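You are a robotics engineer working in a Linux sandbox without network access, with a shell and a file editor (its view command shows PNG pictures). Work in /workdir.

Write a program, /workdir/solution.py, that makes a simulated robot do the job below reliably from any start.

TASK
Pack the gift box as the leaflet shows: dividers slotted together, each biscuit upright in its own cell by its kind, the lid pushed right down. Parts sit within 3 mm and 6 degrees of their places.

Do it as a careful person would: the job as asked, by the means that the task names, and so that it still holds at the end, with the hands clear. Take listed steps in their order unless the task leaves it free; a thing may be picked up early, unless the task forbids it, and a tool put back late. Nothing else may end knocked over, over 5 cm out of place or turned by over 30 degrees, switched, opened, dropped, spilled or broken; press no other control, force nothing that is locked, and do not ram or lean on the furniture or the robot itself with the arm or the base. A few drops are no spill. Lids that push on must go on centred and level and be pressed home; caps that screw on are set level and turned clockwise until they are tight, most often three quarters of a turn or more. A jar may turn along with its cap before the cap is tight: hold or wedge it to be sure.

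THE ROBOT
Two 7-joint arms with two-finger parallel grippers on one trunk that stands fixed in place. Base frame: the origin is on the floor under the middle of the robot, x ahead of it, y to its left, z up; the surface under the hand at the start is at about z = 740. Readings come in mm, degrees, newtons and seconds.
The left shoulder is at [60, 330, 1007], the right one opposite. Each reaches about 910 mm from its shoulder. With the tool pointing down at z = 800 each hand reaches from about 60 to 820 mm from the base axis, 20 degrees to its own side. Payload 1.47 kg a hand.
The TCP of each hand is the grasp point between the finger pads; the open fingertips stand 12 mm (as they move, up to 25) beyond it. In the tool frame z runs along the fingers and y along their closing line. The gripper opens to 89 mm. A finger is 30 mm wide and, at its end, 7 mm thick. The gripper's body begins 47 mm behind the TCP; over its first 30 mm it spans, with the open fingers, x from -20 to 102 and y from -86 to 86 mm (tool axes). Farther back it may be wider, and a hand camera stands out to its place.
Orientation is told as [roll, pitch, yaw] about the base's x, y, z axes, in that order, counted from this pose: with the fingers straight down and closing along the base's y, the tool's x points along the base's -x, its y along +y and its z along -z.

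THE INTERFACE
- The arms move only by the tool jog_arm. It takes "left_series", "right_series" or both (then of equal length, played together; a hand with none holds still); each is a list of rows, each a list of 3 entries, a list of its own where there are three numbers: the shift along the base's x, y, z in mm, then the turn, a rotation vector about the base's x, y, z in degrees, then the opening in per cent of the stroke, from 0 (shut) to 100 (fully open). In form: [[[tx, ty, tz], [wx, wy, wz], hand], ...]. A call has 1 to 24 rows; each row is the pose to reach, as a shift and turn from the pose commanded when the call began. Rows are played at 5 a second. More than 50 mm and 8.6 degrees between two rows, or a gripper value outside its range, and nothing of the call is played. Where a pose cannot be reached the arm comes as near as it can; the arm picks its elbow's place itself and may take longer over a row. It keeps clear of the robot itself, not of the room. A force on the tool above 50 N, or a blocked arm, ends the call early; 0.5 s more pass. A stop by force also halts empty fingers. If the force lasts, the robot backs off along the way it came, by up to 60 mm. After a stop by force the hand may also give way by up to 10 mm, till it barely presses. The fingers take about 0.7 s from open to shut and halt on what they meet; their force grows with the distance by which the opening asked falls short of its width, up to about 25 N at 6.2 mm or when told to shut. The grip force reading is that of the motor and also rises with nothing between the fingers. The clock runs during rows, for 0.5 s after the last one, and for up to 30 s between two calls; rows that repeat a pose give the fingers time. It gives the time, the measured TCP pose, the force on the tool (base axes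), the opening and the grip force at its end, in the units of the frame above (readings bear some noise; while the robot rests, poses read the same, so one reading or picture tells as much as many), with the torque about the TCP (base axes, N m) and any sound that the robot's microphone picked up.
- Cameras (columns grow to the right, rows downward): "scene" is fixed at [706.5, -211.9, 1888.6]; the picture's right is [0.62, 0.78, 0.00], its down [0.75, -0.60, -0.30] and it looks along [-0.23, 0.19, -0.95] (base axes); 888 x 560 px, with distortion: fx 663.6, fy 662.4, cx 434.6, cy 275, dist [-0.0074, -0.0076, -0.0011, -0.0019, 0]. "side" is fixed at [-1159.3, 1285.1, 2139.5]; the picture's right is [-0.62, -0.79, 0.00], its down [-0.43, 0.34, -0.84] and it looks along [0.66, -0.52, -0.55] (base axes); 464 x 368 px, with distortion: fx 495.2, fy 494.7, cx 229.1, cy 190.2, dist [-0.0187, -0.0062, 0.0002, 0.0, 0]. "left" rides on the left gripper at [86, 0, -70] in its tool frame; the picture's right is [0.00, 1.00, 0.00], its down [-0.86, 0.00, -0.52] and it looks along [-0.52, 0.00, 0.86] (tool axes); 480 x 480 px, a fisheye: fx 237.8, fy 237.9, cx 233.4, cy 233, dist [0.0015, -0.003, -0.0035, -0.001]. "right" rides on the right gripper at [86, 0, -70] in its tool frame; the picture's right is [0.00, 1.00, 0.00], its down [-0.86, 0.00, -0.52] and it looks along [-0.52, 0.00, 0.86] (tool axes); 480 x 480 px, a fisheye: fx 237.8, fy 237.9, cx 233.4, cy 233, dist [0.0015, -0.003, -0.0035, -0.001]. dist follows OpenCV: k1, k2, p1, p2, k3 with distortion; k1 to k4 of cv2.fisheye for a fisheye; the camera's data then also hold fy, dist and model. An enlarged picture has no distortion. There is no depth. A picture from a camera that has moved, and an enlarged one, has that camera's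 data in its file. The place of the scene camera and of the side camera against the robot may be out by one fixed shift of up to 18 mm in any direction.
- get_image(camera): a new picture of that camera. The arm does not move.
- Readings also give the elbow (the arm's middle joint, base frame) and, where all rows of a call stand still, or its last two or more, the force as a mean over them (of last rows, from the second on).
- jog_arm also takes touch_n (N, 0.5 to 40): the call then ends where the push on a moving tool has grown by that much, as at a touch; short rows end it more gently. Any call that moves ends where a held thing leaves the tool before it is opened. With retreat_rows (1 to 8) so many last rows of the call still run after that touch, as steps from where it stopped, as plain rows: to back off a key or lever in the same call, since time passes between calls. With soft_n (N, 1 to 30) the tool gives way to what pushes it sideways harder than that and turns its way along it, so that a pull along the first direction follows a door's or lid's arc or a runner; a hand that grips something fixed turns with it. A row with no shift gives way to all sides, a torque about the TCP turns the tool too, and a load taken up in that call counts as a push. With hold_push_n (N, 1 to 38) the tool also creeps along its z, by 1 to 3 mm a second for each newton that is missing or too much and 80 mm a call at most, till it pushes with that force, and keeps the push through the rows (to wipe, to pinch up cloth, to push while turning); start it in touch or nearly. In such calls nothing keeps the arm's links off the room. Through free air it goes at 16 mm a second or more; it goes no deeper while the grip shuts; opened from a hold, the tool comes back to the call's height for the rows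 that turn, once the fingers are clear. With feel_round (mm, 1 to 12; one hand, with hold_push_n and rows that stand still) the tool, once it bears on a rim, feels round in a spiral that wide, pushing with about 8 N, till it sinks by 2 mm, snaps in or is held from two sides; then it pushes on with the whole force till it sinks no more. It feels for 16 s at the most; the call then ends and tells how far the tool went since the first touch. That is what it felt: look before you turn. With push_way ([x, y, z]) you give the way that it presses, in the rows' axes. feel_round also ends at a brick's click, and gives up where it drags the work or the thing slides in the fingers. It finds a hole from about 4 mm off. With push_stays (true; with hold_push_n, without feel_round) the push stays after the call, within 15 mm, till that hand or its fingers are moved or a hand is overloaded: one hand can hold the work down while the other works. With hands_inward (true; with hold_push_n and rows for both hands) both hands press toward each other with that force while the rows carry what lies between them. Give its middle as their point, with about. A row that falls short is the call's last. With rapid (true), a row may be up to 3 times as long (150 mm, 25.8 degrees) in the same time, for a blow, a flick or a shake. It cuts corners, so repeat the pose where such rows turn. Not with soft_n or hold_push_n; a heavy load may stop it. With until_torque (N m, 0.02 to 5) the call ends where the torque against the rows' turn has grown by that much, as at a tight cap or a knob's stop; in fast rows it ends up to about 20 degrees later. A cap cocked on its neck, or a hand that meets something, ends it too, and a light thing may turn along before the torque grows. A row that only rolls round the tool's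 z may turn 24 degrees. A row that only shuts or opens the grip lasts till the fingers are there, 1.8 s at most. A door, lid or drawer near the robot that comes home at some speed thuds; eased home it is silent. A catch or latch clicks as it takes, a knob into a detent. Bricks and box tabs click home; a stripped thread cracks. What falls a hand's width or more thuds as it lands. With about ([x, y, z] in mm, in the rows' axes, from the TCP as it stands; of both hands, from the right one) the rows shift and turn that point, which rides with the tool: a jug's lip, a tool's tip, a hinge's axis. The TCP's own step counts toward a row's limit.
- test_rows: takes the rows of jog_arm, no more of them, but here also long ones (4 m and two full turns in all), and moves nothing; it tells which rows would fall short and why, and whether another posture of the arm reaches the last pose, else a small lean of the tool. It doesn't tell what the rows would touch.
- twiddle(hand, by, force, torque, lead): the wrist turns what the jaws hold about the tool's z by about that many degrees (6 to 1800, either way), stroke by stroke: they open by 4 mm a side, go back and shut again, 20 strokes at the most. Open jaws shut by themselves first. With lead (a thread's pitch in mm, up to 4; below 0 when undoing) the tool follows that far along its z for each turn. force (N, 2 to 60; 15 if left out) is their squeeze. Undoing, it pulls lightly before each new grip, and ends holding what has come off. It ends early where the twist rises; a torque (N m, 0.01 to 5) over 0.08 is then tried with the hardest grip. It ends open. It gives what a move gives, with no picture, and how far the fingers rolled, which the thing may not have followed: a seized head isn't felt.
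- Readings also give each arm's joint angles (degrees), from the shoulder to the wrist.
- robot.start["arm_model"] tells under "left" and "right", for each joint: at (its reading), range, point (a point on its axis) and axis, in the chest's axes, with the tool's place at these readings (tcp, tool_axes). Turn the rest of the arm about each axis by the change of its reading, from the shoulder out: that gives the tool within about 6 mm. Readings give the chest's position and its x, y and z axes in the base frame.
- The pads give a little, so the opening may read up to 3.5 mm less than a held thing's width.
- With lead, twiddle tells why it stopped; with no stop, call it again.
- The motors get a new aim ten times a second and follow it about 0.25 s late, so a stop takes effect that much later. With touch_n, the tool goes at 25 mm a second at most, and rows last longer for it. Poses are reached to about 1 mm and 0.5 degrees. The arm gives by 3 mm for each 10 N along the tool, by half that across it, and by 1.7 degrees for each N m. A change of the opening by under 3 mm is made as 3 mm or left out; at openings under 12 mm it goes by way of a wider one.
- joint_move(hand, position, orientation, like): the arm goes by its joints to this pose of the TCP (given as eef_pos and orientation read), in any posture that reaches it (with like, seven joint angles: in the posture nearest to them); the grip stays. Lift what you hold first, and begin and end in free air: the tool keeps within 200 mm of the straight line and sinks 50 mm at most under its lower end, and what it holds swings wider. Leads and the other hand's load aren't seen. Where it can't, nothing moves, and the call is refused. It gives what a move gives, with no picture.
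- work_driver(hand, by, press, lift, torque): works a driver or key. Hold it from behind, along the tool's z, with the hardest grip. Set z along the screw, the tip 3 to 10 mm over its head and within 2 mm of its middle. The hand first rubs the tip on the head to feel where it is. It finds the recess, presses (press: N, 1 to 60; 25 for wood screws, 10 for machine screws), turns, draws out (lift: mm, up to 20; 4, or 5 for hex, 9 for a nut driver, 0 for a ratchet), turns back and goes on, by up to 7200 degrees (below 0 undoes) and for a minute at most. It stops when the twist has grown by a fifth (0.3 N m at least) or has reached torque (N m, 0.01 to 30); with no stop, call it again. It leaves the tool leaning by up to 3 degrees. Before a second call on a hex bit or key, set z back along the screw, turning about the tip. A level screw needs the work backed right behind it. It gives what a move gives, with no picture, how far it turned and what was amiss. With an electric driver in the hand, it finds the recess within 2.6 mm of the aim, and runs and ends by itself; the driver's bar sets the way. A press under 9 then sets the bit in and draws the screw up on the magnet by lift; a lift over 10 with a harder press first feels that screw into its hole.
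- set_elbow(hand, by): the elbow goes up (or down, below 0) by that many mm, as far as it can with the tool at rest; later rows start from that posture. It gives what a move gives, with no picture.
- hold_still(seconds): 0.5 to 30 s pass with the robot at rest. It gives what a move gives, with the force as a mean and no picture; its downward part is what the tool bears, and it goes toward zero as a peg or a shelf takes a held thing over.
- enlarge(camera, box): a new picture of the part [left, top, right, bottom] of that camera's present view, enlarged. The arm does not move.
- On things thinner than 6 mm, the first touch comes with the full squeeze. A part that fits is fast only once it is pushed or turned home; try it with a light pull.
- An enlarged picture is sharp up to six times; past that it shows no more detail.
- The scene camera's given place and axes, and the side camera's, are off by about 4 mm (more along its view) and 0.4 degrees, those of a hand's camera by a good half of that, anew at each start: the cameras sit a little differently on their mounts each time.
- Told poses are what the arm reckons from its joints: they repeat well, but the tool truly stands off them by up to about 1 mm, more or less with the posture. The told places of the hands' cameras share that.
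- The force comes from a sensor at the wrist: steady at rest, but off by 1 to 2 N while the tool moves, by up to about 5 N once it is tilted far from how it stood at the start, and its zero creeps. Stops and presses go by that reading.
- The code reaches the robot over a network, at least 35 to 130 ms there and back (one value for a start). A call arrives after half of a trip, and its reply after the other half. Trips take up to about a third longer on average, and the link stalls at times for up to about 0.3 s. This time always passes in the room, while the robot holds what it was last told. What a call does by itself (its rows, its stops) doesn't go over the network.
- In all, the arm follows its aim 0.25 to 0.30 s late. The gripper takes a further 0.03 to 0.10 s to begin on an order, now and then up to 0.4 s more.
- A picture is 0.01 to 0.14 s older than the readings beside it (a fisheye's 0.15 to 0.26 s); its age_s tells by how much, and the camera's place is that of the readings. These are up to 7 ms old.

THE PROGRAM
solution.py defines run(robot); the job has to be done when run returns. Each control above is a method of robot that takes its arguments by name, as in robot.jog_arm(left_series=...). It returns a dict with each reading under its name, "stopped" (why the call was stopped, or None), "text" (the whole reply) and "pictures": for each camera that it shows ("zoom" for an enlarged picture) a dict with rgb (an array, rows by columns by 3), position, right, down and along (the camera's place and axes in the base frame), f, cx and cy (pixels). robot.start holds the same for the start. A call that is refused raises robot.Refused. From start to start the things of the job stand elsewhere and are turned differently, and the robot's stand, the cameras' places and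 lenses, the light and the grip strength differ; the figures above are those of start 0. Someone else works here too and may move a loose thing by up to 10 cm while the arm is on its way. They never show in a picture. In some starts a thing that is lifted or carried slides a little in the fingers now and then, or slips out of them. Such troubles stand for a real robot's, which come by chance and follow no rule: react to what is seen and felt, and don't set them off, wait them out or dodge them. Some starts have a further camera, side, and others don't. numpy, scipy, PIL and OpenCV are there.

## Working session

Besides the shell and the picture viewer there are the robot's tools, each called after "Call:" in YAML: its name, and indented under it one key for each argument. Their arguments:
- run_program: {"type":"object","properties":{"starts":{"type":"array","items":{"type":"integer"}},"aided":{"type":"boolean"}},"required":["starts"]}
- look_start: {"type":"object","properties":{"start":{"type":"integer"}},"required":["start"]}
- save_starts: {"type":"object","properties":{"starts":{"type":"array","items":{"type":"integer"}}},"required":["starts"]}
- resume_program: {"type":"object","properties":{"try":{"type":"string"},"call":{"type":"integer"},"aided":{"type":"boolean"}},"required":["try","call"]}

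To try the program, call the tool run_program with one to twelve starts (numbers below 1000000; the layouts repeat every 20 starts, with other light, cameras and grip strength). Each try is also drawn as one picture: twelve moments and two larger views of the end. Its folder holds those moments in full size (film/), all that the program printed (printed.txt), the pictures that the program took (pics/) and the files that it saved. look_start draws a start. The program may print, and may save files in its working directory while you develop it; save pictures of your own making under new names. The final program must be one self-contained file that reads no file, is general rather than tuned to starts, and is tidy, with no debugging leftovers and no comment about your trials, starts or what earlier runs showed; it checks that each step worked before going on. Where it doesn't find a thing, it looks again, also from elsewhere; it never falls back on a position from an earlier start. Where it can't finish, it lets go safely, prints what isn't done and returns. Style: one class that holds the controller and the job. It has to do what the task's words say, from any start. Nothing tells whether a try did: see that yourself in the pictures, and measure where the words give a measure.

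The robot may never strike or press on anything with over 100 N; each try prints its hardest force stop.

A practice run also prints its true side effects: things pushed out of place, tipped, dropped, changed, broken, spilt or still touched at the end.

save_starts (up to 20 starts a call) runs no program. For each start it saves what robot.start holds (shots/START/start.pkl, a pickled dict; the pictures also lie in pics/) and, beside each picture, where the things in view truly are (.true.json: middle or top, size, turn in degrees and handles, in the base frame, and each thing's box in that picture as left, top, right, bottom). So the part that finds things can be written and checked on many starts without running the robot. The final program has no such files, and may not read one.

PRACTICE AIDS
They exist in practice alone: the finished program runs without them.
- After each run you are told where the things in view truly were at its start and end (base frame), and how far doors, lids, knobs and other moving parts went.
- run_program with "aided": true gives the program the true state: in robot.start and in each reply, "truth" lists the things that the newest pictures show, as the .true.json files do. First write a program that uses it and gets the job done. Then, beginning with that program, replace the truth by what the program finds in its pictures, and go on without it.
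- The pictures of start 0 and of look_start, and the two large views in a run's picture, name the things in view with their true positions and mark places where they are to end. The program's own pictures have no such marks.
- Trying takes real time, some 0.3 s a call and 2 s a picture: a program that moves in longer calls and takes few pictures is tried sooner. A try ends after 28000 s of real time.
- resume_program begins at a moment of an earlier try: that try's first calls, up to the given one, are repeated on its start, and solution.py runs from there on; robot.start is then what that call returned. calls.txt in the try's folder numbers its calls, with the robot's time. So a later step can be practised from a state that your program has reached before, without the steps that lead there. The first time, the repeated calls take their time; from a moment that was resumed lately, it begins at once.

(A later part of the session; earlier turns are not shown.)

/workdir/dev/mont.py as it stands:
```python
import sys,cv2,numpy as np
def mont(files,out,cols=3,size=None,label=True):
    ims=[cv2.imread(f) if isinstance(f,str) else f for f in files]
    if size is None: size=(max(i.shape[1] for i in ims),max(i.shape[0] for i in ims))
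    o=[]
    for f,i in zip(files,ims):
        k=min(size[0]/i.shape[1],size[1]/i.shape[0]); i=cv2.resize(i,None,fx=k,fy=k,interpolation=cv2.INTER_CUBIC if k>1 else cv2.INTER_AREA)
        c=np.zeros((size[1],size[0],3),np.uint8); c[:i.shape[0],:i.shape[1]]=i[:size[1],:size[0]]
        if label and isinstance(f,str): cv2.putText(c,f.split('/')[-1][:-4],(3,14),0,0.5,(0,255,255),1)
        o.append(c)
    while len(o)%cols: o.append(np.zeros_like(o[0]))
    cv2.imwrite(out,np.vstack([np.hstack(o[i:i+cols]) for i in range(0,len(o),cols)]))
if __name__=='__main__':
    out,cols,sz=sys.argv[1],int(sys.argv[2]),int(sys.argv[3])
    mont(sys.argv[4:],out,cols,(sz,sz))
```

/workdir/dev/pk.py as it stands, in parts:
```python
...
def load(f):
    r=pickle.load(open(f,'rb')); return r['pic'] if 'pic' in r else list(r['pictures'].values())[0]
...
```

```bash
cd /workdir && sed -n 801,1200p solution.py
```

```text
                self.pinch(hand, self.opening[hand] - 3)
                return False
            if self.now['stopped'] or not near(self.tool(hand), start, 6, 3):
                return False
        return True

    def way(self, hand, goal, step=45):
        return sweep(hand, self.tool(hand), goal, self.now[hand + '_joint angles'][6], step)

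    def move(self, hand, goal, step=45, **options):
        return self.play(hand, self.way(hand, goal, step) + [goal], **options)

    def feel(self, hand, goal, force=4):
        """Moves slowly; False if it touched something on the way."""
        return self.move(hand, goal, 4, touch_n=force)

    def close_in(self, hand, goal):
        """Goes to a grip along the tool's axis, feeling the last of the way and all of it below the box's rim."""
        slow = np.clip(RIM + 4 + fingertip(self.opening[hand]) - goal[2, 3], 22, 45)
        return self.move(hand, goal @ twist(z=-slow)) and self.feel(hand, goal)

    def light_push(self, hand):
        """What the force sensor will read when the hand, now in free air, bears lightly on something."""
        return max(3.3 + self.now[hand + '_force'][2], 1)

    def grip(self, hand, opening):
        self.opening[hand] = min(opening, STROKE)
        self.play(hand, [self.tool(hand)])

    def pinch(self, hand, first=44):
        """Closes on a biscuit by small steps from this opening on, till it is held with 5 to 17 N."""
        for opening in np.arange(first, 25, -3):
            self.grip(hand, opening)
            if self.holds(hand, 5):
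                return True
        return False

    def clamp(self, hand, least, most):
        """Shuts the fingers on a firm thing; if its width isn't between these, they open again."""
        opening = self.opening[hand]
        self.grip(hand, 0)
        if self.holds(hand) and least < self.width(hand) < most:
            return True
        self.grip(hand, opening)
        return False

    def rise(self, hand, height=CARRY):
        below = height - self.tool(hand)[2, 3]
        return below < 3 or self.move(hand, raised(self.tool(hand), below), 25)

    def travel(self, hand, goal):
        """Goes to a pose over the things on the table and round the leaflet. False if it can't, or its load fell."""
        if self.gap(goal) < -10:
            return False
        loaded, other = self.holds(hand), self.tool(OTHER[hand])
        if other[1, 3] * SIDE[hand] > -330 or other[2, 3] < 980:
            self.park(OTHER[hand])
        for _ in range(3):
            arrived = (self.rise(hand, min(CARRY, goal[2, 3]))
                       and all(self.move(hand, stop) for stop in self.stops(hand, goal)))
            if loaded and not self.holds(hand):
                return False
            if arrived:
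                return True
            self.rise(hand, 930)
            if not self.lift_elbow(hand, self.tool(hand)):
                self.unwind(hand)
        return False

    def gap(self, tool):
        return clearance(tool, 60, self.leaflet)

    def stops(self, hand, goal):
        """The poses to go by so that the hand keeps off the leaflet, with a divider or the lid by a wider margin."""
        margin = 90 if self.holds(hand) and self.opening[hand] == 0 else 25
        gaps = [self.gap(stop) for stop in [self.tool(hand)] + self.way(hand, goal, 25)]
        if min(gaps) >= min(margin, gaps[0] - 1, gaps[-1] - 1):
            return [goal]
        return self.way_out(self.tool(hand)) + self.way_out(goal)[::-1] + [goal]

    def way_out(self, tool):
        """The stops on a way from this pose, first aside if need be, to the free room before the leaflet."""
        def room(aside):
            shifts = np.vstack([np.linspace(Y * aside / 4, Y * aside, 4), np.linspace(Y * aside, Y * aside + back, 15)])
            return sum(min(self.gap(level(*shift) @ tool), 25) for shift in shifts) - abs(aside) / 4

        back = X * min(self.leaflet[:, 0].min() - 110 - tool[0, 3], 0)
        aside = Y * max((0, 30, -30, 60, -60), key=room) if back.any() else 0 * Y
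        return [level(*shift) @ tool for shift in (aside, aside + back) if shift.any()]

    def park(self, hand):
        self.rise(hand)
        home = downward(360, 400 * SIDE[hand], 1020, 90 * SIDE[hand])
        for stop in self.stops(hand, home):
            self.move(hand, stop)
        if not near(self.tool(hand), home, 60, 10):
            self.rise(hand, 930)
            self.unwind(hand)

    def unwind(self, hand):
        """Takes the arm by its joints to its own side, into the posture with the elbow up."""
        for x, y, z, yaw in ((400, 350, 1020, 90), (450, 330, 1060, 60), (400, 400, 1060, 130)):
            if self.lift_elbow(hand, downward(x, y * SIDE[hand], z, yaw * SIDE[hand])):
                return

    def lift_elbow(self, hand, goal):
        """Goes to a pose by the joints, into the posture with the elbow up. False if it can't."""
        like = [-SIDE[hand] * azimuth(hand, goal[:3, 3]), -10, 0, 125, 0, 70, wrist_angle(hand, goal)]
        turn = Rotation.from_matrix(goal[:3, :3] @ TOOL_DOWN).as_euler('xyz', degrees=True)
        try:
            self.now = self.robot.joint_move(hand=hand, position=goal[:3, 3].tolist(), orientation=turn.tolist(),
                                             like=[float(angle) for angle in like])
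        except self.robot.Refused:
            return False
        return True

    def effort(self, hand, tool):
        """What it costs the arm to take a pose: near its limits a lot, else the turn of its wrist."""
        wrist = wrist_angle(hand, tool)
        return (10 * max(abs(wrist) - 155, 0) + abs(wrist - self.now[hand + '_joint angles'][6]) / 60
                + overreach(hand, raised(tool, max(CARRY - tool[2, 3], 0))) + cramp(hand, tool) / 3)

    def awkwardness(self, hand, tool, opening, obstacles=()):
        """What speaks against a pose: the arm's effort, and how near the hand comes to things."""
        return (self.effort(hand, tool) - min(clearance(tool, opening, np.vstack([self.leaflet, *obstacles])), 14)
                - min(self.gap(tool), 40) / 5)

    def easiest(self, hand, poses, opening, obstacles=()):
        return min(poses, key=lambda tool: self.awkwardness(hand, tool, opening, obstacles))

    def either_way(self, hand, frame, grip):
        """A part's frame, or that turned by half a turn, whichever the hand can better hold it in."""
        return self.easiest(hand, [frame @ level(0, 0, 0, turn) @ grip for turn in (0, 180)], 30) @ inverse(grip)

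    def lift(self, hand, part, height=CARRY):
        """Lifts a gripped part; returns its frame in the tool's, or None if it stayed behind or fell."""
        self.source = self.tool(hand)
        held = inverse(self.source) @ part
        held[1, 3] = 0
        return held if self.rise(hand, height) and self.holds(hand) else None

    def put_back(self, hand, goal=None):
        """Sets down what the hand holds at this pose or else where it came from, or as near there as it gets."""
        if self.holds(hand):
            self.travel(hand, raised(self.source if goal is None else goal, 50))
        if self.holds(hand):
            self.feel(hand, raised(self.tool(hand), TABLE - self.tool(hand)[2, 3]))
            self.grip(hand, self.width(hand) + 12)
            self.rise(hand)

    def meet(self, giver, held, grips, opening):
        """Holds a part out, and brings the other hand before it for one of these grips; returns that grip."""
        taker, side = OTHER[giver], SIDE[giver]
        lean = angle_between(UP, (held @ grips[0])[:3, 2]) / 2
        wanted = twist(about_x=side * lean)[:3, :3] @ -UP
        offers = [level(*MEETING) @ twist(about_x=-side * lean) @ downward(0, 0, 0, yaw) @ level(*-held[:3, 3])
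                  for yaw in (0, 90, 180, 270)]

        def cost(choice):
            offer, grip = choice
            take = offer @ held @ grip
            return (10 * angle_between(take[:3, 2], wanted) + abs(wrist_angle(giver, offer)) + abs(wrist_angle(taker, take))
                    + 3 * abs(grip[0, 3]) - 40 * min(clearance(take, opening, hand_points(offer, self.width(giver))), 15))

        offer, grip = min(product(offers, grips), key=cost)
        self.opening[taker] = opening
        stops = [downward(*offer[:3, 3], tool_yaw(tool)) for tool in (self.tool(giver), offer)]
        if not (all(self.travel(giver, stop) for stop in stops) and self.move(giver, offer)):
            return None
        before = offer @ held @ grip @ twist(z=-45)
        ready = self.move(taker, before @ twist(z=-90)) and self.move(taker, before)
        return grip if ready and self.holds(giver) else None

    def pass_over(self, giver, part, gripped):
        """Ends a meeting: the giver lets go if the other hand has the part. Returns its frame in that tool's."""
        taker = OTHER[giver]
        held = inverse(self.tool(taker)) @ part
        held[1, 3] = 0
        leaver, keeper = (giver, taker) if gripped else (taker, giver)
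        self.grip(leaver, self.width(leaver) + 16)
        self.move(leaver, self.tool(leaver) @ twist(z=-120), 25)
        self.park(leaver)
        self.travel(keeper, level(0, 100 * SIDE[keeper], 0) @ downward(*MEETING, 90 * SIDE[keeper]))
        return held if self.holds(taker) else None

    # ------------------------------------------------------------ looking

    def look(self, hand):
        picture = self.robot.get_image(camera=hand)['pictures'][hand]
        return make_view(picture, self.tool(hand), self.width(hand), self.mount[hand])

    def look_from(self, hand, goal):
        """A view from this pose, or from as near it as the arm's reach and the leaflet allow."""
        for _ in range(40):
            outward = unit((goal[:3, 3] - SHOULDER[hand]) * (1, 1, 0)) * 10
            if cramp(hand, goal):
                goal = level(*outward) @ goal
            elif overreach(hand, goal) or self.gap(goal) < 20:
                goal = level(*-outward) @ goal
        self.travel(hand, goal)
        return self.look(hand)

    def look_down(self, hand, x, y, yaw):
        """A view from high above a place. The elbow wanders as the arm works; here it is put up again."""
        goal = downward(x, y, HIGH, yaw) @ twist(-CAMERA_OFFSET)
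        view = self.look_from(hand, goal)
        if abs(self.now[hand + '_joint angles'][2]) > 20:
            self.lift_elbow(hand, view.tool)
        return view

    def find(self, name, first, seek):
        """Looks over the table till seek gives a part; the longer it takes, the more doubtful a one will do.

        Returns the hand to take it with, and the part."""
        found = []
        stations = [(hand, station) for hand in (first, OTHER[first]) for station in STATIONS[hand]]
        for count, (hand, station) in enumerate(stations):
            for part in seek(self.look_down(hand, *station)):
                part.doubt += self.missed(part.place) * (0.5 + part.doubt)
                found.append(part)
            if any(part.doubt < 0.4 + 0.4 * count for part in found):
                break
        if not found:
            raise RuntimeError(f'{name} is not to be seen')
        best = min(found, key=lambda part: part.doubt)
        return first if best.place[1] * SIDE[first] > -120 else OTHER[first], best

    def missed(self, place):
        return sum(apart(place, miss) < 18 for miss in self.misses)

    def lies_free(self, view, place):
        """Whether a place is on this job's part of the table, and neither in the box nor on the leaflet."""
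        return (place[0] > 170 and place[1] > self.box[1, 3] - 450 and not within(self.box, BOX, place)
                and not covers(self.leaflet, view.eye, place))

    def look_across(self, hand, tool, aside):
        """Views from so far to either side of a pose in free air, and from the pose itself."""
        views = []
        for y in (aside, -aside, 0):
            self.move(hand, tool @ twist(y=y))
            views.append(self.look(hand))
        return views

    def look_over(self, hand, place, height):
        """A view from nearly straight above a place in the box."""
        poses = [downward(*place[:2], height, heading(self.box) + turn) @ twist(-55) for turn in (0, 90, 180, 270)]
        return self.look_from(hand, self.easiest(hand, poses, 50))

    def get_ready(self):
        for hand in ('right', 'left'):
            self.unwind(hand)
        views = [self.look_down('left', 500, 230, 90), self.look_down('right', 500, 40, -90)]
        self.find_box('right', views[-1])
        leaflet = seek_leaflet(views, self.box)
        if leaflet is None:
            leaflet = seek_leaflet([self.look_down(hand, 600, 60 * side, 90 * side) for hand, side in SIDE.items()], self.box)
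        if leaflet is not None:
            self.leaflet = leaflet
        for hand in ('left', 'right'):
            self.calibrate(hand)

    def find_box(self, hand, view=None, load=None):
        """Finds the box in this view or else from other places; load is the frame of a lid in the hand."""
        places = [(480, 40), (480, 170 * SIDE[hand]), (480, -130 * SIDE[hand]), (350, 40), (600, 40)]
        for view in chain([view] if view else [], (self.look_down(hand, *place, 90 * SIDE[hand]) for place in places)):
            if load is not None:
                hide_lid(view, view.tool @ load)
            box = seek_frame(view, lid=False)
            if box is not None:
                turn = heading(box) if self.box is None else heading(self.box) + wrap(heading(box) - heading(self.box), 180)
                self.box = level(box[0, 3], box[1, 3], TABLE, turn)
                return
        raise RuntimeError('the box is not to be seen')

    def see_box(self, hand, view):
        """Measures the box anew. False if it has been moved, and had to be found again."""
        box = fit_shape([view], BOX_SHAPE, self.box, (10, 10, 0, 0, 0, 5))
        if box is None:
            self.find_box(hand, view)
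            return False
        stayed = apart(box[:3, 3], self.box[:3, 3]) < 5
        self.box = view.box = box
        return stayed

    def view_box(self, hand, spot=(0, 0), height=930):
        """A view from above a spot of the box, with the box measured in it."""
        for _ in range(4):
            view = self.look_over(hand, apply(self.box, (*spot, 0)), height)
            if self.see_box(hand, view):
                return view
        raise RuntimeError('the box cannot be measured')

    def calibrate(self, hand):
        """Measures how the camera sits on the hand, by spinning it over the box at two heights."""
        for _ in range(4):
            x, y = self.box[:2, 3]
            views = [self.look_from(hand, downward(x, y, height, azimuth(hand, (x, y)) + 180 + SIDE[hand] * wrist))
                     for wrist, height in ((-135, 960), (-45, 865), (45, 960), (135, 865))]
            mount, box, share = fit_mount(views, self.box)
            if share > 0.6:
                self.mount[hand], self.box = mount, box
                return
            self.find_box(hand)
        raise RuntimeError(f'the {hand} camera cannot be measured')

    # ------------------------------------------------------------ dividers

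    def pack_dividers(self):
        for length, x, y, turn in DIVIDERS:
            slot = level(x, y, FLOOR - TABLE + DIVIDER_HEIGHT / 2, turn)
            for attempt in range(14):
                stray = self.stray_divider('right', length) if attempt else None
                hand, strip = ('right', stray) if stray else self.find_divider(length)
                hand, held = self.fetch_divider(hand, length, strip)
                if held is not None and self.insert_divider(hand, length, held, slot):
                    break
                self.misses.append(strip.place)
                for arm in SIDE:
                    self.put_back(arm)
            else:
                raise RuntimeError('a divider does not go in')
            self.slots.append(slot)
            self.misses.clear()
        self.straighten_dividers('right')

    def find_divider(self, length):
        """A loose divider of this length; standing ones come first, which leaves room round a fallen one."""
        def seek(view):
            lid = seek_frame(view, True, TRAY)
            self.lid = self.lid if lid is None else lid
            for strip in seek_dividers(view, length):
                ribbon = self.lid is not None and lies_along(strip.frame, self.lid @ level(0, 0, 0, 90), 14)
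                strip.doubt = 1.5 * ramp(strip.score, 0.9, 0.55) + 0.5 * strip.breadth ** 2 + 2 * ribbon
                if self.lies_free(view, strip.place):
                    yield strip

        return self.find('a divider', 'right', seek)

    def stray_divider(self, hand, length):
        """A divider that has fallen into the box or onto it, or None."""
        self.opening[hand] = 20
        for strip in seek_dividers(self.view_box(hand), length, RIM - 10):
            over = within(self.box, BOX, apply(strip.frame, np.outer((-0.5, 0, 0.5), X * length))).any()
            packed = strip.breadth < 0.7 and any(lies_along(strip.frame, self.box @ slot, 14) for slot in self.slots)
            if over and not packed and strip.score > 0.7 and self.missed(strip.place) < 4:
                return strip
        return None

    def fetch_divider(self, hand, length, strip):
        """Takes a divider by its top edge. Returns the hand that has it, and its frame in that tool's or None."""
        self.opening[hand] = 20
        rough = self.either_way(hand, strip.frame, DIVIDER_GRIP)
        views = [self.look_from(hand, rough @ DIVIDER_GRIP @ twist(-60, aside, -85)) for aside in (75, -75, 0)]
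        frame = size_up_divider(views, length, rough)
        if frame is None:
            return hand, None
        if self.shift_lid(hand, frame):
            return self.fetch_divider(hand, length, strip)
        if angle_between(frame[:3, 2], UP) < 25:
            return hand, self.take_divider(hand, views, frame, self.missed(strip.place))
        held = self.scoop_divider(hand, views, length, frame, self.missed(strip.place))
        if held is not None and held[2, 2] < -0.5:
            hand, held = OTHER[hand], self.turn_divider(hand, length, held, EDGES_GRIP, DIVIDER_HEIGHT)
        if held is not None:
            hand, held = OTHER[hand], self.turn_divider(hand, length, held, DIVIDER_GRIP, DIVIDER_THICKNESS)
        return hand, held

    def shift_lid(self, hand, divider):
        """Sets the loose lid farther off if it leaves the fingers no room beside a divider; False if there is no need."""
        if self.lid is None:
            return False
        place = apply(inverse(self.lid), divider[:3, 3])[:2]
        gap = self.lid[:3, :2] @ (np.clip(place, -LID[:2], LID[:2]) - place)
        lack = 22 + 12 * abs(divider[2, 1]) - np.linalg.norm(gap)
        if lack < 0 or not gap.any():
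            return False
        shift = level(*unit(gap) * (lack + 7))
        if self.take_lid(hand, self.lid) is not None:
            self.put_back(hand, shift @ self.source)
        self.lid = shift @ self.lid
        return True

    def reach_divider(self, hand, views, grips, width, skip):
        """Goes to the best of these grips that the fingers get down to; skip passes over so many. False if to none."""
        opening, walls = self.opening[hand], [rim_points(self.box, BOX, (10, 25, BOX[2]))]
        costs = [4 * rank + self.awkwardness(hand, grip, opening, walls) + 250 * crowding(views, grip, width, opening)
                 for rank, grip in enumerate(grips)]
        for index in np.roll(np.argsort(costs), -skip):
            if not self.travel(hand, grips[index] @ twist(z=-45)):
                continue
            push = self.light_push(hand)
            if self.close_in(hand, grips[index]):
                return True
            if width > 8 and near(self.tool(hand), grips[index], 7, 3):
                return self.play(hand, [self.tool(hand)] * 3, hold_push_n=push)
            if width <= 8 and near(self.tool(hand), grips[index], 10.5, 3):
                return self.move(hand, self.tool(hand) @ twist(z=-0.7))
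        return False

    def take_divider(self, hand, views, frame, misses):
```

```bash
cd /workdir && sed -n 1201,1600p solution.py
```

```text
        """Takes a standing divider by its faces, if possible in the middle; after misses with a narrower opening."""
        self.opening[hand] = max(13 - 3 * misses, 7)
        grips = [self.either_way(hand, frame @ level(x, 0, 0), DIVIDER_GRIP) @ DIVIDER_GRIP for x in (0, 52, -52)]
        if not (self.reach_divider(hand, views, grips, DIVIDER_THICKNESS, misses // 2) and self.clamp(hand, 1, 3.7)):
            return None
        return self.lift(hand, pose(frame[:3, 3], self.tool(hand)[:3, :3] @ TOOL_DOWN))

    def scoop_divider(self, hand, views, length, frame, skip):
        """Takes a fallen divider by its edges, off its middle. One that leans may stand up between the fingers."""
        across = unit(np.cross(UP, frame[:3, 0]))
        bed = pose(frame[:3, 3], np.column_stack([frame[:3, 0], across, np.cross(frame[:3, 0], across)]))
        _, wide, low = np.abs(bed[:3, :3].T @ frame[:3, :3]) @ (0, DIVIDER_THICKNESS, DIVIDER_HEIGHT)
        self.opening[hand] = wide + 8
        grip = downward(0, 0, fingertip(wide + 8) - low / 2 - 3, 0)
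        spots = [side * x for x in (length / 2 - 22, 32, length / 2 - 6) for side in (1, -1)] + [0]
        grips = [self.either_way(hand, bed @ level(x, 0, 0), grip) @ grip for x in spots]
        if not (self.reach_divider(hand, views, grips, wide, skip) and self.clamp(hand, 1, 27)):
            return None
        if self.width(hand) < 3.7 and abs(frame[2, 2]) > 0.2:
            frame = bed @ twist(0, 0, (DIVIDER_HEIGHT - low) / 2, 0 if frame[2, 2] > 0 else 180)
        elif self.width(hand) < 15:
            self.grip(hand, self.width(hand) + 8)
            return None
        return self.lift(hand, frame)

    def turn_divider(self, giver, length, held, grip, width):
        """The other hand takes over a divider with this grip, of this width; returns its frame in that tool's, or None."""
        taker = OTHER[giver]
        grips = [level(x, 0, 0) @ grip @ twist(about_z=turn) for x in (0, 52, -52) for turn in (0, 180)]
        grip = self.meet(giver, held, grips, width + 17)
        part, gripped = self.tool(giver) @ held, False
        if grip is not None:
            views = self.look_across(taker, part @ grip @ twist(-40, 0, -85), 55)
            seen = settle_divider(views, length, fit_divider(views, length, part)[0])
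            if seen is not None and near(seen, part, 20, 40):
                part = seen
                gripped = (self.move(taker, part @ grip @ twist(z=-45)) and self.close_in(taker, part @ grip)
                           and self.clamp(taker, 0.6 * width, width + 1.5))
        return self.pass_over(giver, part, gripped)

    def insert_divider(self, hand, length, held, slot):
        """Puts a held divider into its slot in the box and makes sure that it is there. False if it isn't."""
        for _ in range(4):
            goal = self.either_way(hand, self.box @ slot, inverse(held))
            turned = inverse(self.box) @ goal
            if not self.travel(hand, raised(goal, BOX[2] + 16) @ inverse(held)):
                break
            view = self.look(hand)
            if not self.see_box(hand, view):
                continue
            frame = fit_shape([view], plate(length), view.tool @ held, (3, 0.5, 0, 0, 0, 0.3))
            if frame is not None:
                held = inverse(view.tool) @ frame
            if self.holds(hand) and self.lower_divider(hand, length, held, self.box @ turned):
                self.grip(hand, 16)
                return self.check_divider(hand, length, turned)
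            if not self.holds(hand):
                break
        return False

    def lower_divider(self, hand, length, held, goal):
        """Dips one end under the rim first, sets it near the wall and then brings the rest down level."""
        rim, dip, foot = RIM - FLOOR, np.degrees(12 / length), level(0, 0, -DIVIDER_HEIGHT / 2)
        stages = [(-2, rim + 14, dip), (-2, rim + 10, dip), (-2, rim + 6, dip), (-2, rim + 2.5, dip), (0.5, rim + 2, dip),
                  (0.5, rim - 1, dip * 2 / 3), (0.5, rim - 4, dip / 3), (0.5, rim - 7, 0)]
        stages += [(0, height, 0) for height in np.arange(rim - 11, -7, -3.5)]
        self.play(hand, [goal @ foot @ twist(x, 0, z, 0, pitch) @ inverse(held @ foot) for x, z, pitch in stages], touch_n=5)
        if not self.holds(hand) or (self.tool(hand) @ held @ foot)[2, 3] > FLOOR + 9:
            return False
        self.feel(hand, raised(self.tool(hand), -3), 5)
        return True

    def check_divider(self, hand, length, slot):
        """Makes sure by oblique views that a divider is down in its slot, and presses it down if it isn't."""
        over = raised(self.box @ slot @ DIVIDER_GRIP, 65)
        for aside in (80, -80, 60, -60):
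            view = self.look_from(hand, over @ twist(-30, aside))
            self.see_box(hand, view)
            goal = self.box @ slot
            frame = fit_shape([view], plate(length), goal, (0, 2, 0, 0, 0, 1), (5, 3))
            ends = np.outer((-0.5, 0.5), X * length)
            if frame is not None and np.abs(apply(inverse(goal) @ frame, ends)[:, 1]).max() < 2.5:
                return True
            if aside == -80:
                self.grip(hand, 0)
                for x in (0, length / 2 - 25, 25 - length / 2):
                    top = goal @ downward(x, 0, DIVIDER_HEIGHT / 2 + fingertip(0), 0)
                    if self.travel(hand, raised(top, 45)):
                        self.feel(hand, raised(top, -4), 8)
        return False

    def straighten_dividers(self, hand):
        """Measures how the short dividers lean in their slots, and sets each that does upright between the fingers."""
        self.opening[hand] = 16
        for limit in (2.5, 3, 3.5, 4, 4.5, 5):
            views = [self.view_box(hand, (x, 0), 850) for x in (125, -125)]
            align(views[0], self.box)
            frames = [fit_shape(views, plate(SHORT), self.box @ slot, (0, 2, 0, 10, 0, 1), (4, 3, 2)) for slot in self.slots[2:]]
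            leaning = [inverse(self.box) @ level(*frame[:3, 3], heading(frame)) for frame in frames
                       if frame is not None and angle_between(frame[:3, 2], UP) > limit]
            if not leaning:
                return
            for slot in leaning:
                grip = inverse(self.box) @ self.either_way(hand, self.box @ slot, DIVIDER_GRIP) @ DIVIDER_GRIP
                if self.see_box(hand, self.look_from(hand, raised(self.box @ grip, 58))) and self.close_in(hand, self.box @ grip):
                    self.clamp(hand, 1, 3.7)
                    self.grip(hand, 16)
        print('Not done: a divider may lean in its slots.')

    # ------------------------------------------------------------ biscuits

    def pack_biscuits(self):
        before = self.view_box('left')
        for _ in range(30):
            kind, cell = self.empty[0]
            hand, rough = self.find_biscuit(kind)
            hand, held = self.fetch_biscuit(hand, kind, rough)
            if held is None:
                self.misses.append(rough.place)
            else:
                self.place_biscuit(hand, cell, held)
            for arm in SIDE:
                self.put_back(arm)
            view = self.view_box('left')
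            filled = [(kind, cell) for sort, cell in self.empty
                      if sort == kind and seated_biscuit([view], kind, self.middle(cell)) is not None]
            if filled:
                self.empty.remove(filled[0])
                self.misses.clear()
                before = view
            else:
                self.clear_box('left', before)
            if not self.empty:
                return self.centre_biscuits('left')
        raise RuntimeError(f'{len(self.empty)} cells are still empty')

    def middle(self, cell):
        return apply(self.box, (*cell, SEATED - TABLE))

    def find_biscuit(self, kind):
        """A loose biscuit of this kind or else one that hides its kind."""
        def seek(view):
            patches = [(sort, place) for sort, place in seek_biscuits(view) if self.lies_free(view, place)]
            for sort, place in sorted(patches, key=lambda patch: (patch[0] is None, apart(patch[1], view.eye))):
                biscuit = size_up_biscuit([view], sort, place) if sort in (kind, None) else None
                if biscuit and (biscuit.sure or sort):
                    ray = (biscuit.place if biscuit.sure else place) - view.eye
                    biscuit.place = view.eye + ray * (TRAY + 14 - view.eye[2]) / ray[2]
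                    ribbon = self.lid is not None and within(self.lid, LID, biscuit.place, 10)
                    biscuit.doubt = 0.6 * (sort is None) + ramp(biscuit.score, 0.55, 0.25) + (not biscuit.sure) + 6 * ribbon
                    biscuit.others = [other for _, other in patches if apart(other, place) > 30]
                    yield biscuit
                    if biscuit.doubt < 0.3:
                        return

        return self.find(f'a {kind} biscuit', 'left', seek)

    def fetch_biscuit(self, hand, kind, rough):
        """Takes a biscuit by its top. Returns the hand that has it, and its frame in that tool's or None.

        One that stands tilted or in a tight spot is only moved to a better place."""
        biscuit = self.measure_biscuit(hand, rough)
        if biscuit is None:
            return hand, None
        grip, obstacles = biscuit.grip, self.obstacles(biscuit)
        tight = clearance(grip, 50, obstacles) < 0 or cramp(hand, grip) > 20 or abs(wrist_angle(hand, grip)) > 165
        tilted = 0.7 < biscuit.axis[2] < 0.99
        if not self.vacated and (tight or tilted) and not self.missed(rough.place):
            return hand, None
        if self.vacated and (tight or self.missed(rough.place) % 4 == 3):
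            self.shift_biscuit(hand, biscuit)
            return hand, None
        held = self.take_biscuit(hand, biscuit, grip, 58 if clearance(grip, 58, obstacles) > 1 else 50)
        if held is not None and self.vacated and tilted:
            self.set_aside(hand, biscuit)
            return hand, None
        if held is None or biscuit.axis[2] > 0.7:
            return hand, held
        return OTHER[hand], self.turn_biscuit(hand, held, kind)

    def set_aside(self, hand, biscuit):
        """Sets a held biscuit down where another was taken and there is room, turned so that it is easy to take."""
        place = max(self.vacated, key=lambda place: min([apart(place, other) for other in biscuit.others] + [70])
                    + min(place[2], TRAY + 15) - 70 * within(self.box, BOX, place, 60)) + 25 * UP
        yaws = np.array([tool_yaw(self.source), tool_yaw(biscuit.grip)])
        turn = min(range(0, 360, 30), key=lambda turn: sum(self.effort(hand, downward(*place, yaw)) for yaw in yaws + turn))
        self.put_back(hand, downward(*place, yaws[0] + turn))

    def obstacles(self, biscuit):
        """Points on what stands round a biscuit: the box's walls, the table and other biscuits."""
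        table = [(*biscuit.place[:2] + way * radius, TABLE - 2) for way in AROUND[::2] for radius in (25, 50, 75)]
        packed = [self.middle(cell) for kind in CELLS for cell in CELLS[kind] if (kind, cell) not in self.empty]
        return np.vstack([rim_points(self.box, BOX - wall, (15, 30, BOX[2])) for wall in (0, WALL)] + [table]
                         + [other + SKIN for other in biscuit.others + packed if apart(other, biscuit.place) < 130])

    def best_grip(self, hand, biscuit):
        """The tool's pose for taking a biscuit; where the arm's reach or the leaflet asks for it, the tool leans."""
        frame = standing_on(biscuit.place, biscuit.axis)
        if -0.9 < biscuit.axis[2] <= 0.7:
            flank = min((frame @ level(0, 0, 0, yaw) for yaw in range(0, 360, 2)), key=lambda frame: frame[2, 0])
            return flank @ twist(about_y=min(90 - angle_between(biscuit.axis, UP), 0)) @ FLANK_GRIP
        grip, obstacles, choices = BISCUIT_GRIP if biscuit.axis[2] > 0 else CUP_GRIP, [self.obstacles(biscuit)], []
        for lean in (0, 15, 30, 45):
            grips = [frame @ level(0, 0, 0, yaw) @ twist(about_y=way) @ grip
                     for yaw in range(0, 360, 10) for way in {lean, -lean}]
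            best = self.easiest(hand, grips, 58, obstacles)
            if not overreach(hand, raised(best, 70)) and not cramp(hand, best @ twist(z=-45)) and self.gap(best) > 8:
                return best
            choices.append(best)
        return self.easiest(hand, choices, 58, obstacles)

    def measure_biscuit(self, hand, rough):
        """Looks at a biscuit from three sides, by the box's walls from straight above; returns its pose, or None."""
        self.opening[hand] = 58
        over = raised(self.best_grip(hand, SimpleNamespace(place=rough.place, axis=UP, others=rough.others)), 50)
        if within(self.box, BOX, rough.place, 45):
            over = raised(downward(*rough.place, tool_yaw(over)), 80) @ twist(-CAMERA_OFFSET)
        views = [self.look_from(hand, over @ twist(*aside)) for aside in ((0, 90, -10), (0, -90, -10), (0, 0, 0))]
        biscuit = size_up_biscuit(views, rough.kind, rough.place)
        if not biscuit.sure:
            return None
        biscuit.others = rough.others
        biscuit.grip = self.best_grip(hand, biscuit)
        return biscuit

    def take_biscuit(self, hand, biscuit, grip, opening):
        """Takes a biscuit with this grip; returns its frame in the tool's, or None."""
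        self.opening[hand] = opening
        there = self.travel(hand, grip @ twist(z=-45)) and (self.close_in(hand, grip) or near(self.tool(hand), grip, 5, 3))
        if not (there and self.pinch(hand)):
            self.grip(hand, opening)
            return None
        across = self.tool(hand)[:3, 1]
        axis = unit(biscuit.axis - across * (across @ biscuit.axis))
        held = self.lift(hand, pose(biscuit.place, np.column_stack([np.cross(across, axis), across, axis])))
        if held is not None and biscuit.axis[2] > 0.99 and not within(self.box, BOX, biscuit.place, 20):
            self.vacated.append(biscuit.place)
        return held

    def shift_biscuit(self, hand, biscuit):
        """Takes a biscuit out of a tight spot, any way that the fingers fit, and sets it down where there is room."""
        tips = max(biscuit.place[2] - 5, FLOOR + DIVIDER_HEIGHT + 1.5 if within(self.box, BOX, biscuit.place) else 0)
        skin, obstacles = apply(standing_on(biscuit.place, biscuit.axis), SKIN), self.obstacles(biscuit)

        def cost(tool):
            inside = 24 - np.abs(apply(inverse(tool), skin[skin[:, 2] > tips - 4])[:, 1]).max(initial=0)
            outside = clearance(tool, 48, obstacles)
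            return (self.effort(hand, tool) / 10 + apart(tool[:3, 3], biscuit.place) / 4 + 2 * abs(tool[:3, 1] @ biscuit.axis)
                    - min(inside, 2) / 2 - min(outside, 2.5) / 2 - 4 * min(outside + 0.5, 0))

        grips = [downward(*biscuit.place[:2], tips + fingertip(48), heading(self.box) + yaw) @ twist(x, y)
                 for yaw in range(0, 360, 30) for x in (0, -6, 6) for y in range(-10, 11)]
        self.take_biscuit(hand, biscuit, min(grips, key=cost), 48)
        if self.holds(hand):
            self.set_aside(hand, biscuit)

    def clear_box(self, hand, before):
        """Takes out a biscuit that has fallen into the box since an earlier view of it."""
        for _ in range(6):
            view = self.look_from(hand, self.box @ inverse(before.box) @ before.tool)
            if self.see_box(hand, view):
                place = seek_change(before, view)
                biscuit = place is not None and self.measure_biscuit(hand, SimpleNamespace(kind=None, place=place, others=[]))
                if not biscuit:
                    return
                self.shift_biscuit(hand, biscuit)
        raise RuntimeError('a biscuit has fallen into the box and does not come out')

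    def turn_biscuit(self, giver, held, kind):
        """The other hand takes over a biscuit by its top, if it is of this kind; returns its frame in that tool's."""
        taker = OTHER[giver]
        grip = self.meet(giver, held, [level(0, 0, 0, yaw) @ BISCUIT_GRIP for yaw in (90, 270)], 58)
        part, gripped = self.tool(giver) @ held, False
        if grip is not None:
            part = part @ grip @ inverse(BISCUIT_GRIP)
            views = self.look_across(taker, part @ BISCUIT_GRIP @ twist(z=-60), 80)
            seen = max((fit_biscuit(views, sort, part[:3, 3], part[:3, 2], np.eye(3) * 2, 15, 14) for sort in CELLS),
                       key=lambda biscuit: biscuit.score)
            # It can swivel only about the giver's closing line; half hidden by the fingers, it seems to do so more.
            swivel = -0.75 * np.degrees(np.arctan2(*seen.axis @ part[:3, 1:3]))
            if seen.score > 0.3 and seen.kind == kind and abs(swivel) < 42:
                part = pose(seen.place, part[:3, :3]) @ twist(about_x=swivel)
                gripped = (self.move(taker, part @ BISCUIT_GRIP @ twist(z=-45)) and self.close_in(taker, part @ BISCUIT_GRIP)
                           and self.pinch(taker))
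        return self.pass_over(giver, part, gripped)

    def place_biscuit(self, hand, cell, held):
        """Lowers a biscuit into a cell, as far as the fingers can go, and lets it go."""
        at_end, at_side = abs(cell[0]) > 60, abs(cell[1]) > 30
        turns = (0, 90, 180, 270) if at_end == at_side else (0, 180) if at_end else (90, 270)
        tips = apply(inverse(held), [(x, 0, fingertip(self.width(hand))) for x in (15, -15)])[:, 2].min()
        height = (RIM if at_end and at_side else FLOOR + DIVIDER_HEIGHT) + 1.5 - tips
        for _ in range(3):
            goals = [self.box @ level(*cell, height - TABLE, turn) @ inverse(held) for turn in turns]
            goal = self.easiest(hand, goals, 42, [rim_points(self.box, BOX - WALL, [BOX[2]])])
            turned = inverse(self.box) @ goal
            if not self.travel(hand, raised(goal, SEATED + 55 - height)):
                return
            view = self.look(hand)
            cv2.fillConvexPoly(view.free, cv2.convexHull(np.int32(project(view, apply(view.tool @ held, SKIN * 1.15)))), 0)
            if self.see_box(hand, view):
                goal = self.box @ turned
                if self.holds(hand) and self.move(hand, raised(goal, SEATED + 46 - height)) and self.feel(hand, goal):
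                    self.grip(hand, 47)
                self.rise(hand)
                return

    def centre_biscuits(self, hand):
        """Measures the biscuits row by row, and draws each that is off to the middle of its cell."""
        self.opening[hand] = 0
        for x in (-78, -26, 26, 78):
            row = [(kind, cell) for kind in CELLS for cell in CELLS[kind] if cell[0] == x]
            for limit in (1.3, 1.5, 1.7, 1.9, 2.1):
                views = [self.view_box(hand, (x, y), 870) for y in (35, -35)]
                align(views[0], self.box)
                places = [(seated_biscuit(views, kind, self.middle(cell)), self.middle(cell)) for kind, cell in row]
                off = [(place, middle) for place, middle in places if place is None or apart(place, middle) > limit]
                for place, middle in off:
                    self.drag_biscuit(hand, middle if place is None else place, middle)
                if not off:
                    break
            else:
                print('Not done: a biscuit may be off the middle of its cell.')

    def drag_biscuit(self, hand, place, goal):
        """Rests the shut fingertips lightly on a biscuit's top and slides it to the goal."""
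        top = downward(*place[:2], SEATED + BISCUIT_HALF_HEIGHT + fingertip(0), tool_yaw(self.tool(hand)))
        if self.travel(hand, raised(top, 25)) and self.feel(hand, raised(top, 2.5), 3):
            push = self.light_push(hand)
            self.play(hand, [self.tool(hand)] * 4, hold_push_n=push)
            start = self.tool(hand)
            self.play(hand, [level(*(goal - place) * share) @ start for share in (0.25, 0.5, 0.75, 1, 1)], hold_push_n=push)
        self.move(hand, raised(self.tool(hand), 25), 6)

    # ------------------------------------------------------------ lid

    def pack_lid(self):
        self.opening['right'] = 40
        self.view_box('right')
        for _ in range(7):
            hand, lid = self.find('the lid', 'right', self.seek_lid)
            held = self.take_lid(hand, lid.frame)
            if held is not None and self.put_lid_on(hand, held):
                return
            self.put_back(hand)
        raise RuntimeError('the lid does not go on')

    @staticmethod
    def seek_lid(view):
        for base in (TRAY, RIM - 15, RIM):
            frame = seek_frame(view, True, base)
            if frame is not None:
                return [SimpleNamespace(frame=frame, place=frame[:3, 3], doubt=0)]
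        return []

    def take_lid(self, hand, rough):
        """Takes the lid by its bow; returns its frame in the tool's, or None."""
        self.opening[hand] = 40
        lid = self.measure_lid(hand, self.either_way(hand, rough, LID_GRIP))
        if lid is None or not (self.close_in(hand, lid @ LID_GRIP) and self.clamp(hand, 12, 24)):
            return None
        return self.lift(hand, lid, max(CARRY + 15, self.tool(hand)[2, 3] + 35))

    def measure_lid(self, hand, lid):
        views = [self.look_from(hand, lid @ LID_GRIP @ twist(x, 0, z)) for x, z in ((-60, -110), (0, -45))]
        return fit_shape(views, LID_SHAPE, lid, (10, 10, 5, 2, 2, 5))

    def put_lid_on(self, hand, held):
        """Sets the lid on the box and presses it home. False if it fell, or doesn't sit afterwards."""
        for _ in range(4):
            goal = self.either_way(hand, self.box @ level(0, 0, BOX[2] + 2.5 - LID[2]), inverse(held))
            if not self.travel(hand, raised(goal, 45) @ inverse(held)):
                return False
            view = self.look(hand)
            lid = fit_shape([view], LID_SHAPE, view.tool @ held, (3, 1, 3, 0.3, 2, 1))
            if lid is not None:
                held = inverse(view.tool) @ lid
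            self.move(hand, raised(goal, 28) @ inverse(held), 20)
            touched = not self.feel(hand, raised(goal, -9) @ inverse(held), 5)
            if not self.holds(hand):
                return False
            if touched and (self.tool(hand) @ held)[2, 3] < goal[2, 3] + 6:
                self.feel(hand, raised(self.tool(hand), -8), 12)
                self.grip(hand, 40)
                lid = self.measure_lid(hand, goal)
                return lid is not None and near(lid, goal, 5, 2) and lid[2, 3] < goal[2, 3] + 2.5
            self.find_box(hand, load=held)
        return False


def run(robot):
    Packer(robot).pack()
```

```bash
cd /workdir && cat dev/span.py; cat dev/lab.py | head -40; ls runs/043_start404/pics | head -5; cat runs/043_start404/pics/$(ls runs/043_start404/pics | grep json | head -1); cat dev/build.sh; ls dev
```

```text
# the hand pictures of a run between two times, with the camera's place
import sys,glob,cv2,json,numpy as np
sys.path.insert(0,'/workdir/dev')
from mont import mont
r='/workdir/runs/'+sys.argv[1]; a,b=map(float,sys.argv[2:4])
ts=[float(l.split()[1]) for l in open(r+'/calls.txt') if 'get_image' in l]
fs=[f for f in sorted(glob.glob(r+'/pics/*.png'),key=lambda f:int(f.split('/')[-1].split('_')[0])) if not f.split('/')[-1].startswith('000')]
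print(len(ts),len(fs)); ims=[]
for t,f in zip(ts,fs):
    if a<=t<=b:
        j=json.load(open(f[:-4]+'.json')); p=np.round(j['position']).astype(int)
        im=cv2.resize(cv2.imread(f)[:400],(384,320),interpolation=cv2.INTER_AREA); cv2.putText(im,'%s %.0fs %s'%(f.split('/')[-1][:-4],t,p),(3,15),0,0.5,(0,255,255),2); ims.append(im)
mont(ims[:int(sys.argv[4]) if len(sys.argv)>4 else 20],'/workdir/v/m.png',5,None)
import glob,pickle,sys,time
sys.path.insert(0,'/workdir/dev')
from mont import mont
for f in sorted(glob.glob('/workdir/src/[a-f]_*.py')): exec(compile(open(f).read(),f,'exec'),globals())
np.set_printoptions(suppress=True,precision=2,linewidth=220)
def rundir(s): return sorted(glob.glob(f'/workdir/runs/*_start{s}'))[-1]
def loadv(f,mount=np.eye(4)):
    d=pickle.load(open(f if f.endswith('.pkl') else f+'.pkl','rb')); h=d['hand']; n=d['now']
    T=pose(n[h+'_eef_pos'],Rotation.from_euler('xyz',n[h+'_orientation'],degrees=True).as_matrix()@TOOL_DOWN)
    v=make_view(d['pic'],T,n[h+'_grip_width'],d.get('mount',mount)); v.truth=d.get('truth'); v.hand=h; v.now=n
    return v
def coll(s,name): return loadv(glob.glob(f'/workdir/runs/01[012]_start{s}')[0]+'/'+name)
def bgr(v,g=0.8): return np.clip(255*(v.rgb[:,:,::-1]/255.)**g,0,255).astype(np.uint8).copy()
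def show(ims,cols,size=None): mont(ims,'/workdir/v/m.png',cols,size)
def dots(im,uv,col,k=1,r=1):
    for p in np.reshape(uv,(-1,2)): cv2.circle(im,(int((p[0]+.5)*k*16-8),int((p[1]+.5)*k*16-8)),int(r*16),col,-1,cv2.LINE_AA,4)
def label(im,t): cv2.putText(im,str(t),(3,13),0,0.45,(0,255,255),1); return im
def overlay(v,form,frame,k=1,reach=3):
    im=cv2.resize(bgr(v),None,fx=k,fy=k,interpolation=cv2.INTER_CUBIC)
    P=np.array([q[0] for q in form.outline(apply(inverse(frame),v.eye))]); dots(im,project(v,apply(frame,P)),(255,0,0),k,0.8)
    t=trace(v,form,frame,reach)
    if len(t.rays): dots(im,project(v,v.eye+100*t.rays@v.camera[:3,:3].T),(0,255,0),k,0.8)
    return im
def old(f,T=None,w=38,mount=np.eye(4)):
    d=pickle.load(open(f+'.pkl','rb')); pic=list(d['pictures'].values())[0]
    R=Rotation.from_matrix(np.column_stack([pic['right'],pic['down'],pic['along']])).as_matrix()
    v=make_view(pic,pose(pic['position'],R)@inverse(pose(CAMERA_PLACE,CAMERA_AXES)),w,mount); v.truth=d.get('truth'); return v
def patch(v,c,half=40,g=0.4):
    a=unit(np.subtract(c,v.eye)); r=unit(np.cross(v.camera[:3,1],a)); d=np.cross(a,r)
    s=np.arange(-half,half,g); return sample(v.rgb,project(v,np.array(c)+s[None,:,None]*r+s[:,None,None]*d))

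def L(d,n): return loadv(f'{rundir(d) if "_" not in str(d) else "/workdir/runs/"+d}/v{n}')
import json
_CAM=pose((86,0,-70),Rotation.from_matrix(np.array([[0,1,0],[-0.857,0,-0.515],[-0.515,0,0.857]]).T).as_matrix())
def picfiles(run): return [f for f in sorted(glob.glob(f'/workdir/runs/{run}/pics/*.png'),key=lambda f:int(f.split('/')[-1].split('_')[0])) if not f.split('/')[-1].startswith('000')]
def P(run,n,w=58):
    f=n if isinstance(n,str) else glob.glob(f'/workdir/runs/{run}/pics/{n:03d}_*.png')[0]
    j=json.load(open(f[:-4]+'.json')); j['rgb']=cv2.imread(f)[:,:,::-1]
    R=Rotation.from_matrix(np.column_stack([j['right'],j['down'],j['along']])).as_matrix()
    v=make_view(j,pose(j['position'],R)@inverse(_CAM),w,np.eye(4)); v.hand='left' if 'left' in f else 'right'; return v
000_left.json
000_left.png
000_right.json
000_right.png
000_scene.json
{"position": [331.0, 329.4, 1132.3], "right": [0.0006, 1.0, -0.0028], "down": [0.8566, 0.001, 0.5159], "along": [0.5159, -0.0028, -0.8566], "f": 237.8, "cx": 233.4, "cy": 233.0, "fy": 237.9, "dist": [0.0015, -0.003, -0.0035, -0.001], "model": "fisheye", "age_s": 0.181}#!/bin/bash
# build.sh final | dev [extra file]
cd /workdir
if [ "$1" = final ]; then cat src/[a-z]_*.py > solution.py; else cat src/[a-z]_*.py dev/tail.py $2 > solution.py; fi
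python3 -m py_compile solution.py && wc -l solution.py
ba_box.py
ba_lid.py
base.py
base2.py
bs.py
bt.py
build.sh
bx.py
bx2.py
ce.py
ce2.py
collect_tail.py
dg.py
dt.py
dt2.py
dt3.py
dt4.py
ed.py
fd.py
held.py
ho.py
ih.py
ih2.py
judge.py
lab.py
last.py
lf.py
lf2.py
mont.py
mounts.pkl
moved.py
names.py
p_bis.py
p_bis2.py
p_corner.py
p_div.py
p_div_full.py
p_hand.py
p_lid.py
p_mix.py
p_probe.py
p_wedge.py
pk.py
placed.py
rect.py
res.py
rg.py
s1.py
s2.py
sd.py
sd2.py
sh.py
sl.py
span.py
st53.py
sum.sh
t1.py
t2.py
t3.py
t4.py
t5.py
t6.py
t7.py
t8.py
tail.py
tr.py
ts.py
ts2.py
u1.py
u2.py
u3.py
u3b.py
u4.py
u5.py
u6.py
vis0.py
w1.py
w2.py
w3.py
w4.py
x_cap.py
x_drops.py
x_grip.py
x_noop.py
x_nudge.py
```

```bash
cd /workdir && cat > dev/seq.py <<'E'
# the fetching rounds of each try: when each began, and with how many close pictures
import sys,glob,json
for r in sorted(sum([glob.glob('/workdir/runs/%s_*'%a) for a in sys.argv[1:]],[])):
    ts=[float(l.split()[1]) for l in open(r+'/calls.txt') if 'get_image' in l]
    fs=[f for f in sorted(glob.glob(r+'/pics/*.json'),key=lambda f:int(f.split('/')[-1].split('_')[0])) if not f.split('/')[-1].startswith('000')]
    rounds=[];prev=False
    for t,f in zip(ts,fs):
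        high=json.load(open(f))['position'][2]>1115
        if high and not prev: rounds.append([t,'L' if 'left' in f else 'R',0])
        if not high: rounds[-1][2]+=1
        prev=high
    print(r.split('start')[1],len(rounds),' '.join('%s%d:%d'%(h,t,n) for t,h,n in rounds[1:]))
E
python3 dev/seq.py 043 044
```

```text
345 19 R59:5 R99:5 R136:5 R175:5 R214:8 L262:5 L296:5 L328:5 L360:5 L393:5 L425:5 L459:5 L493:5 L527:5 L559:5 L590:5 L622:18 R704:5
401 20 R61:5 R100:5 R140:5 R178:6 R219:8 L269:5 L302:5 L334:5 L368:5 L408:5 L442:5 L484:5 L517:5 L551:5 L587:5 L620:5 L653:5 L685:22 R826:5
402 20 R57:5 R97:5 R137:5 R174:5 R212:8 L266:5 L299:5 L330:5 L363:5 L401:5 L432:5 L468:5 L502:5 L536:5 L568:5 L600:5 L630:5 L662:20 R766:5
403 19 R56:5 R95:6 R137:5 R174:5 R210:8 L256:5 L305:5 L338:5 L374:5 L414:5 L449:5 L482:5 L515:5 L549:5 L580:5 L611:5 L643:24 R787:5
404 25 R55:9 R117:4 R146:4 R188:3 L237:4 R282:5 R319:4 R348:5 R389:8 L475:6 L532:5 L567:5 L608:5 L656:5 L695:5 L728:5 L762:5 L797:5 L832:5 L867:5 L899:5 L932:5 L965:20 R1076:5
405 19 R57:5 R97:5 R135:5 R174:5 R214:12 L290:5 L325:5 L358:5 L393:5 L425:5 L460:5 L496:5 L531:5 L567:5 L600:5 L632:5 L663:18 R752:5
406 22 R54:7 L113:4 R155:5 R195:5 R231:5 R265:8 L309:5 L339:5 L373:5 L407:5 L439:5 L472:5 L506:5 L538:5 L578:5 L610:5 L642:5 L672:8 L766:8 L852:22 R1003:5
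407 20 R56:5 R95:5 R133:5 R170:5 R208:8 L254:5 L288:5 L322:5 L354:5 L390:5 L422:5 L455:5 L490:5 L536:5 L570:5 L601:5 L633:5 L668:22 R779:5
408 21 R60:5 R99:5 R136:5 R175:5 R215:8 L262:5 L286:5 L322:5 L357:5 L400:5 L435:5 L473:5 L506:5 L539:5 L577:5 L618:5 L654:5 L686:5 L716:24 R895:5
409 20 R57:5 R96:5 R132:5 R171:6 R210:8 L257:5 L292:5 L324:5 L358:5 L394:5 L428:5 L460:5 L492:5 L539:5 L583:5 L617:5 L648:5 L678:22 R821:5
410 19 R57:5 R96:5 R133:5 R171:5 R210:8 L259:5 L292:5 L324:5 L358:5 L401:5 L432:5 L466:5 L501:5 L536:5 L569:5 L600:5 L632:22 R762:5
411 20 R55:5 R93:5 R130:5 R168:5 R205:8 L252:5 L284:5 L306:5 L337:5 L373:5 L407:5 L437:5 L469:5 L501:5 L536:5 L569:5 L602:5 L631:22 R786:5
412 22 R56:5 R96:5 R132:5 R168:5 R203:8 L250:5 L286:5 L320:5 L360:5 L396:5 L474:5 L516:5 L553:5 L589:5 L623:5 L656:5 L687:5 L719:5 L748:5 L778:22 R912:5
413 19 R54:5 R93:5 R129:5 R164:5 R199:8 L244:5 L277:5 L307:5 L340:5 L371:5 L405:5 L440:5 L475:5 L507:5 L538:5 L568:5 L598:22 R752:5
414 20 R60:5 R100:5 R137:5 R174:6 R213:11 L278:5 L310:5 L344:5 L376:5 L410:5 L440:5 L474:5 L509:5 L543:5 L575:5 L607:5 L647:5 L677:20 R778:5
415 20 R56:5 R95:5 R131:5 R167:5 R204:8 L250:5 L284:5 L324:8 L415:5 L457:5 L491:5 L525:5 L560:5 L594:5 L626:5 L660:5 L691:5 L729:20 R857:5
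416 22 R54:5 R92:5 R128:5 R163:5 R197:8 L243:5 L276:5 L308:5 L340:5 L377:5 L399:5 L428:5 L458:5 L488:5 L518:5 L572:5 L603:5 L632:5 L662:5 L692:20 R799:5
417 22 R55:5 R93:5 R129:5 R163:7 R220:8 L266:5 L301:5 L331:5 L355:5 L384:5 L427:5 L457:5 L488:5 L519:5 L549:5 L580:5 L610:5 L640:5 L672:5 L717:24 R895:5
418 19 R57:5 R95:5 R133:5 R170:5 R207:8 L257:5 L292:5 L325:5 L360:5 L395:5 L430:5 L467:5 L505:5 L554:5 L588:5 L622:5 L654:22 R790:5
419 23 R53:5 R93:5 R129:5 R165:5 R201:8 L252:5 L283:5 L316:5 L347:5 L387:5 L420:5 L462:5 L495:5 L534:5 L568:5 L602:5 L633:5 L664:5 L697:5 L728:22 R866:5 R895:5
420 21 R58:5 R97:5 R134:5 R170:4 R202:5 R238:9 L286:5 L319:5 L350:5 L383:5 L415:5 L449:5 L481:5 L514:5 L561:5 L596:5 L627:5 L657:5 L689:22 R838:5
428 20 R57:5 R95:5 R130:5 R167:5 R204:8 L250:5 L284:5 L322:5 L357:5 L390:5 L425:5 L457:5 L490:5 L544:5 L578:5 L610:5 L640:5 L670:24 R824:5
432 21 R56:5 R95:5 R132:5 R167:5 R201:12 L270:5 L302:5 L331:5 L360:5 L401:5 L430:5 L463:5 L496:5 L527:5 L556:5 L590:5 L622:5 L655:5 L686:20 R802:5
435 20 R54:5 R92:5 R127:5 R161:5 R196:8 L243:5 L276:5 L309:5 L342:8 L429:5 L461:5 L495:5 L526:5 L559:5 L591:5 L624:5 L652:5 L687:24 R812:5
```

```bash
cd /workdir && python3 dev/span.py 043_start404 54 290 30
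```

```text
175 175
```

View /workdir/v/m.png

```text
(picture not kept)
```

```bash
cd /workdir && python3 dev/span.py 043_start406 670 860 25
```

```text
168 168
```

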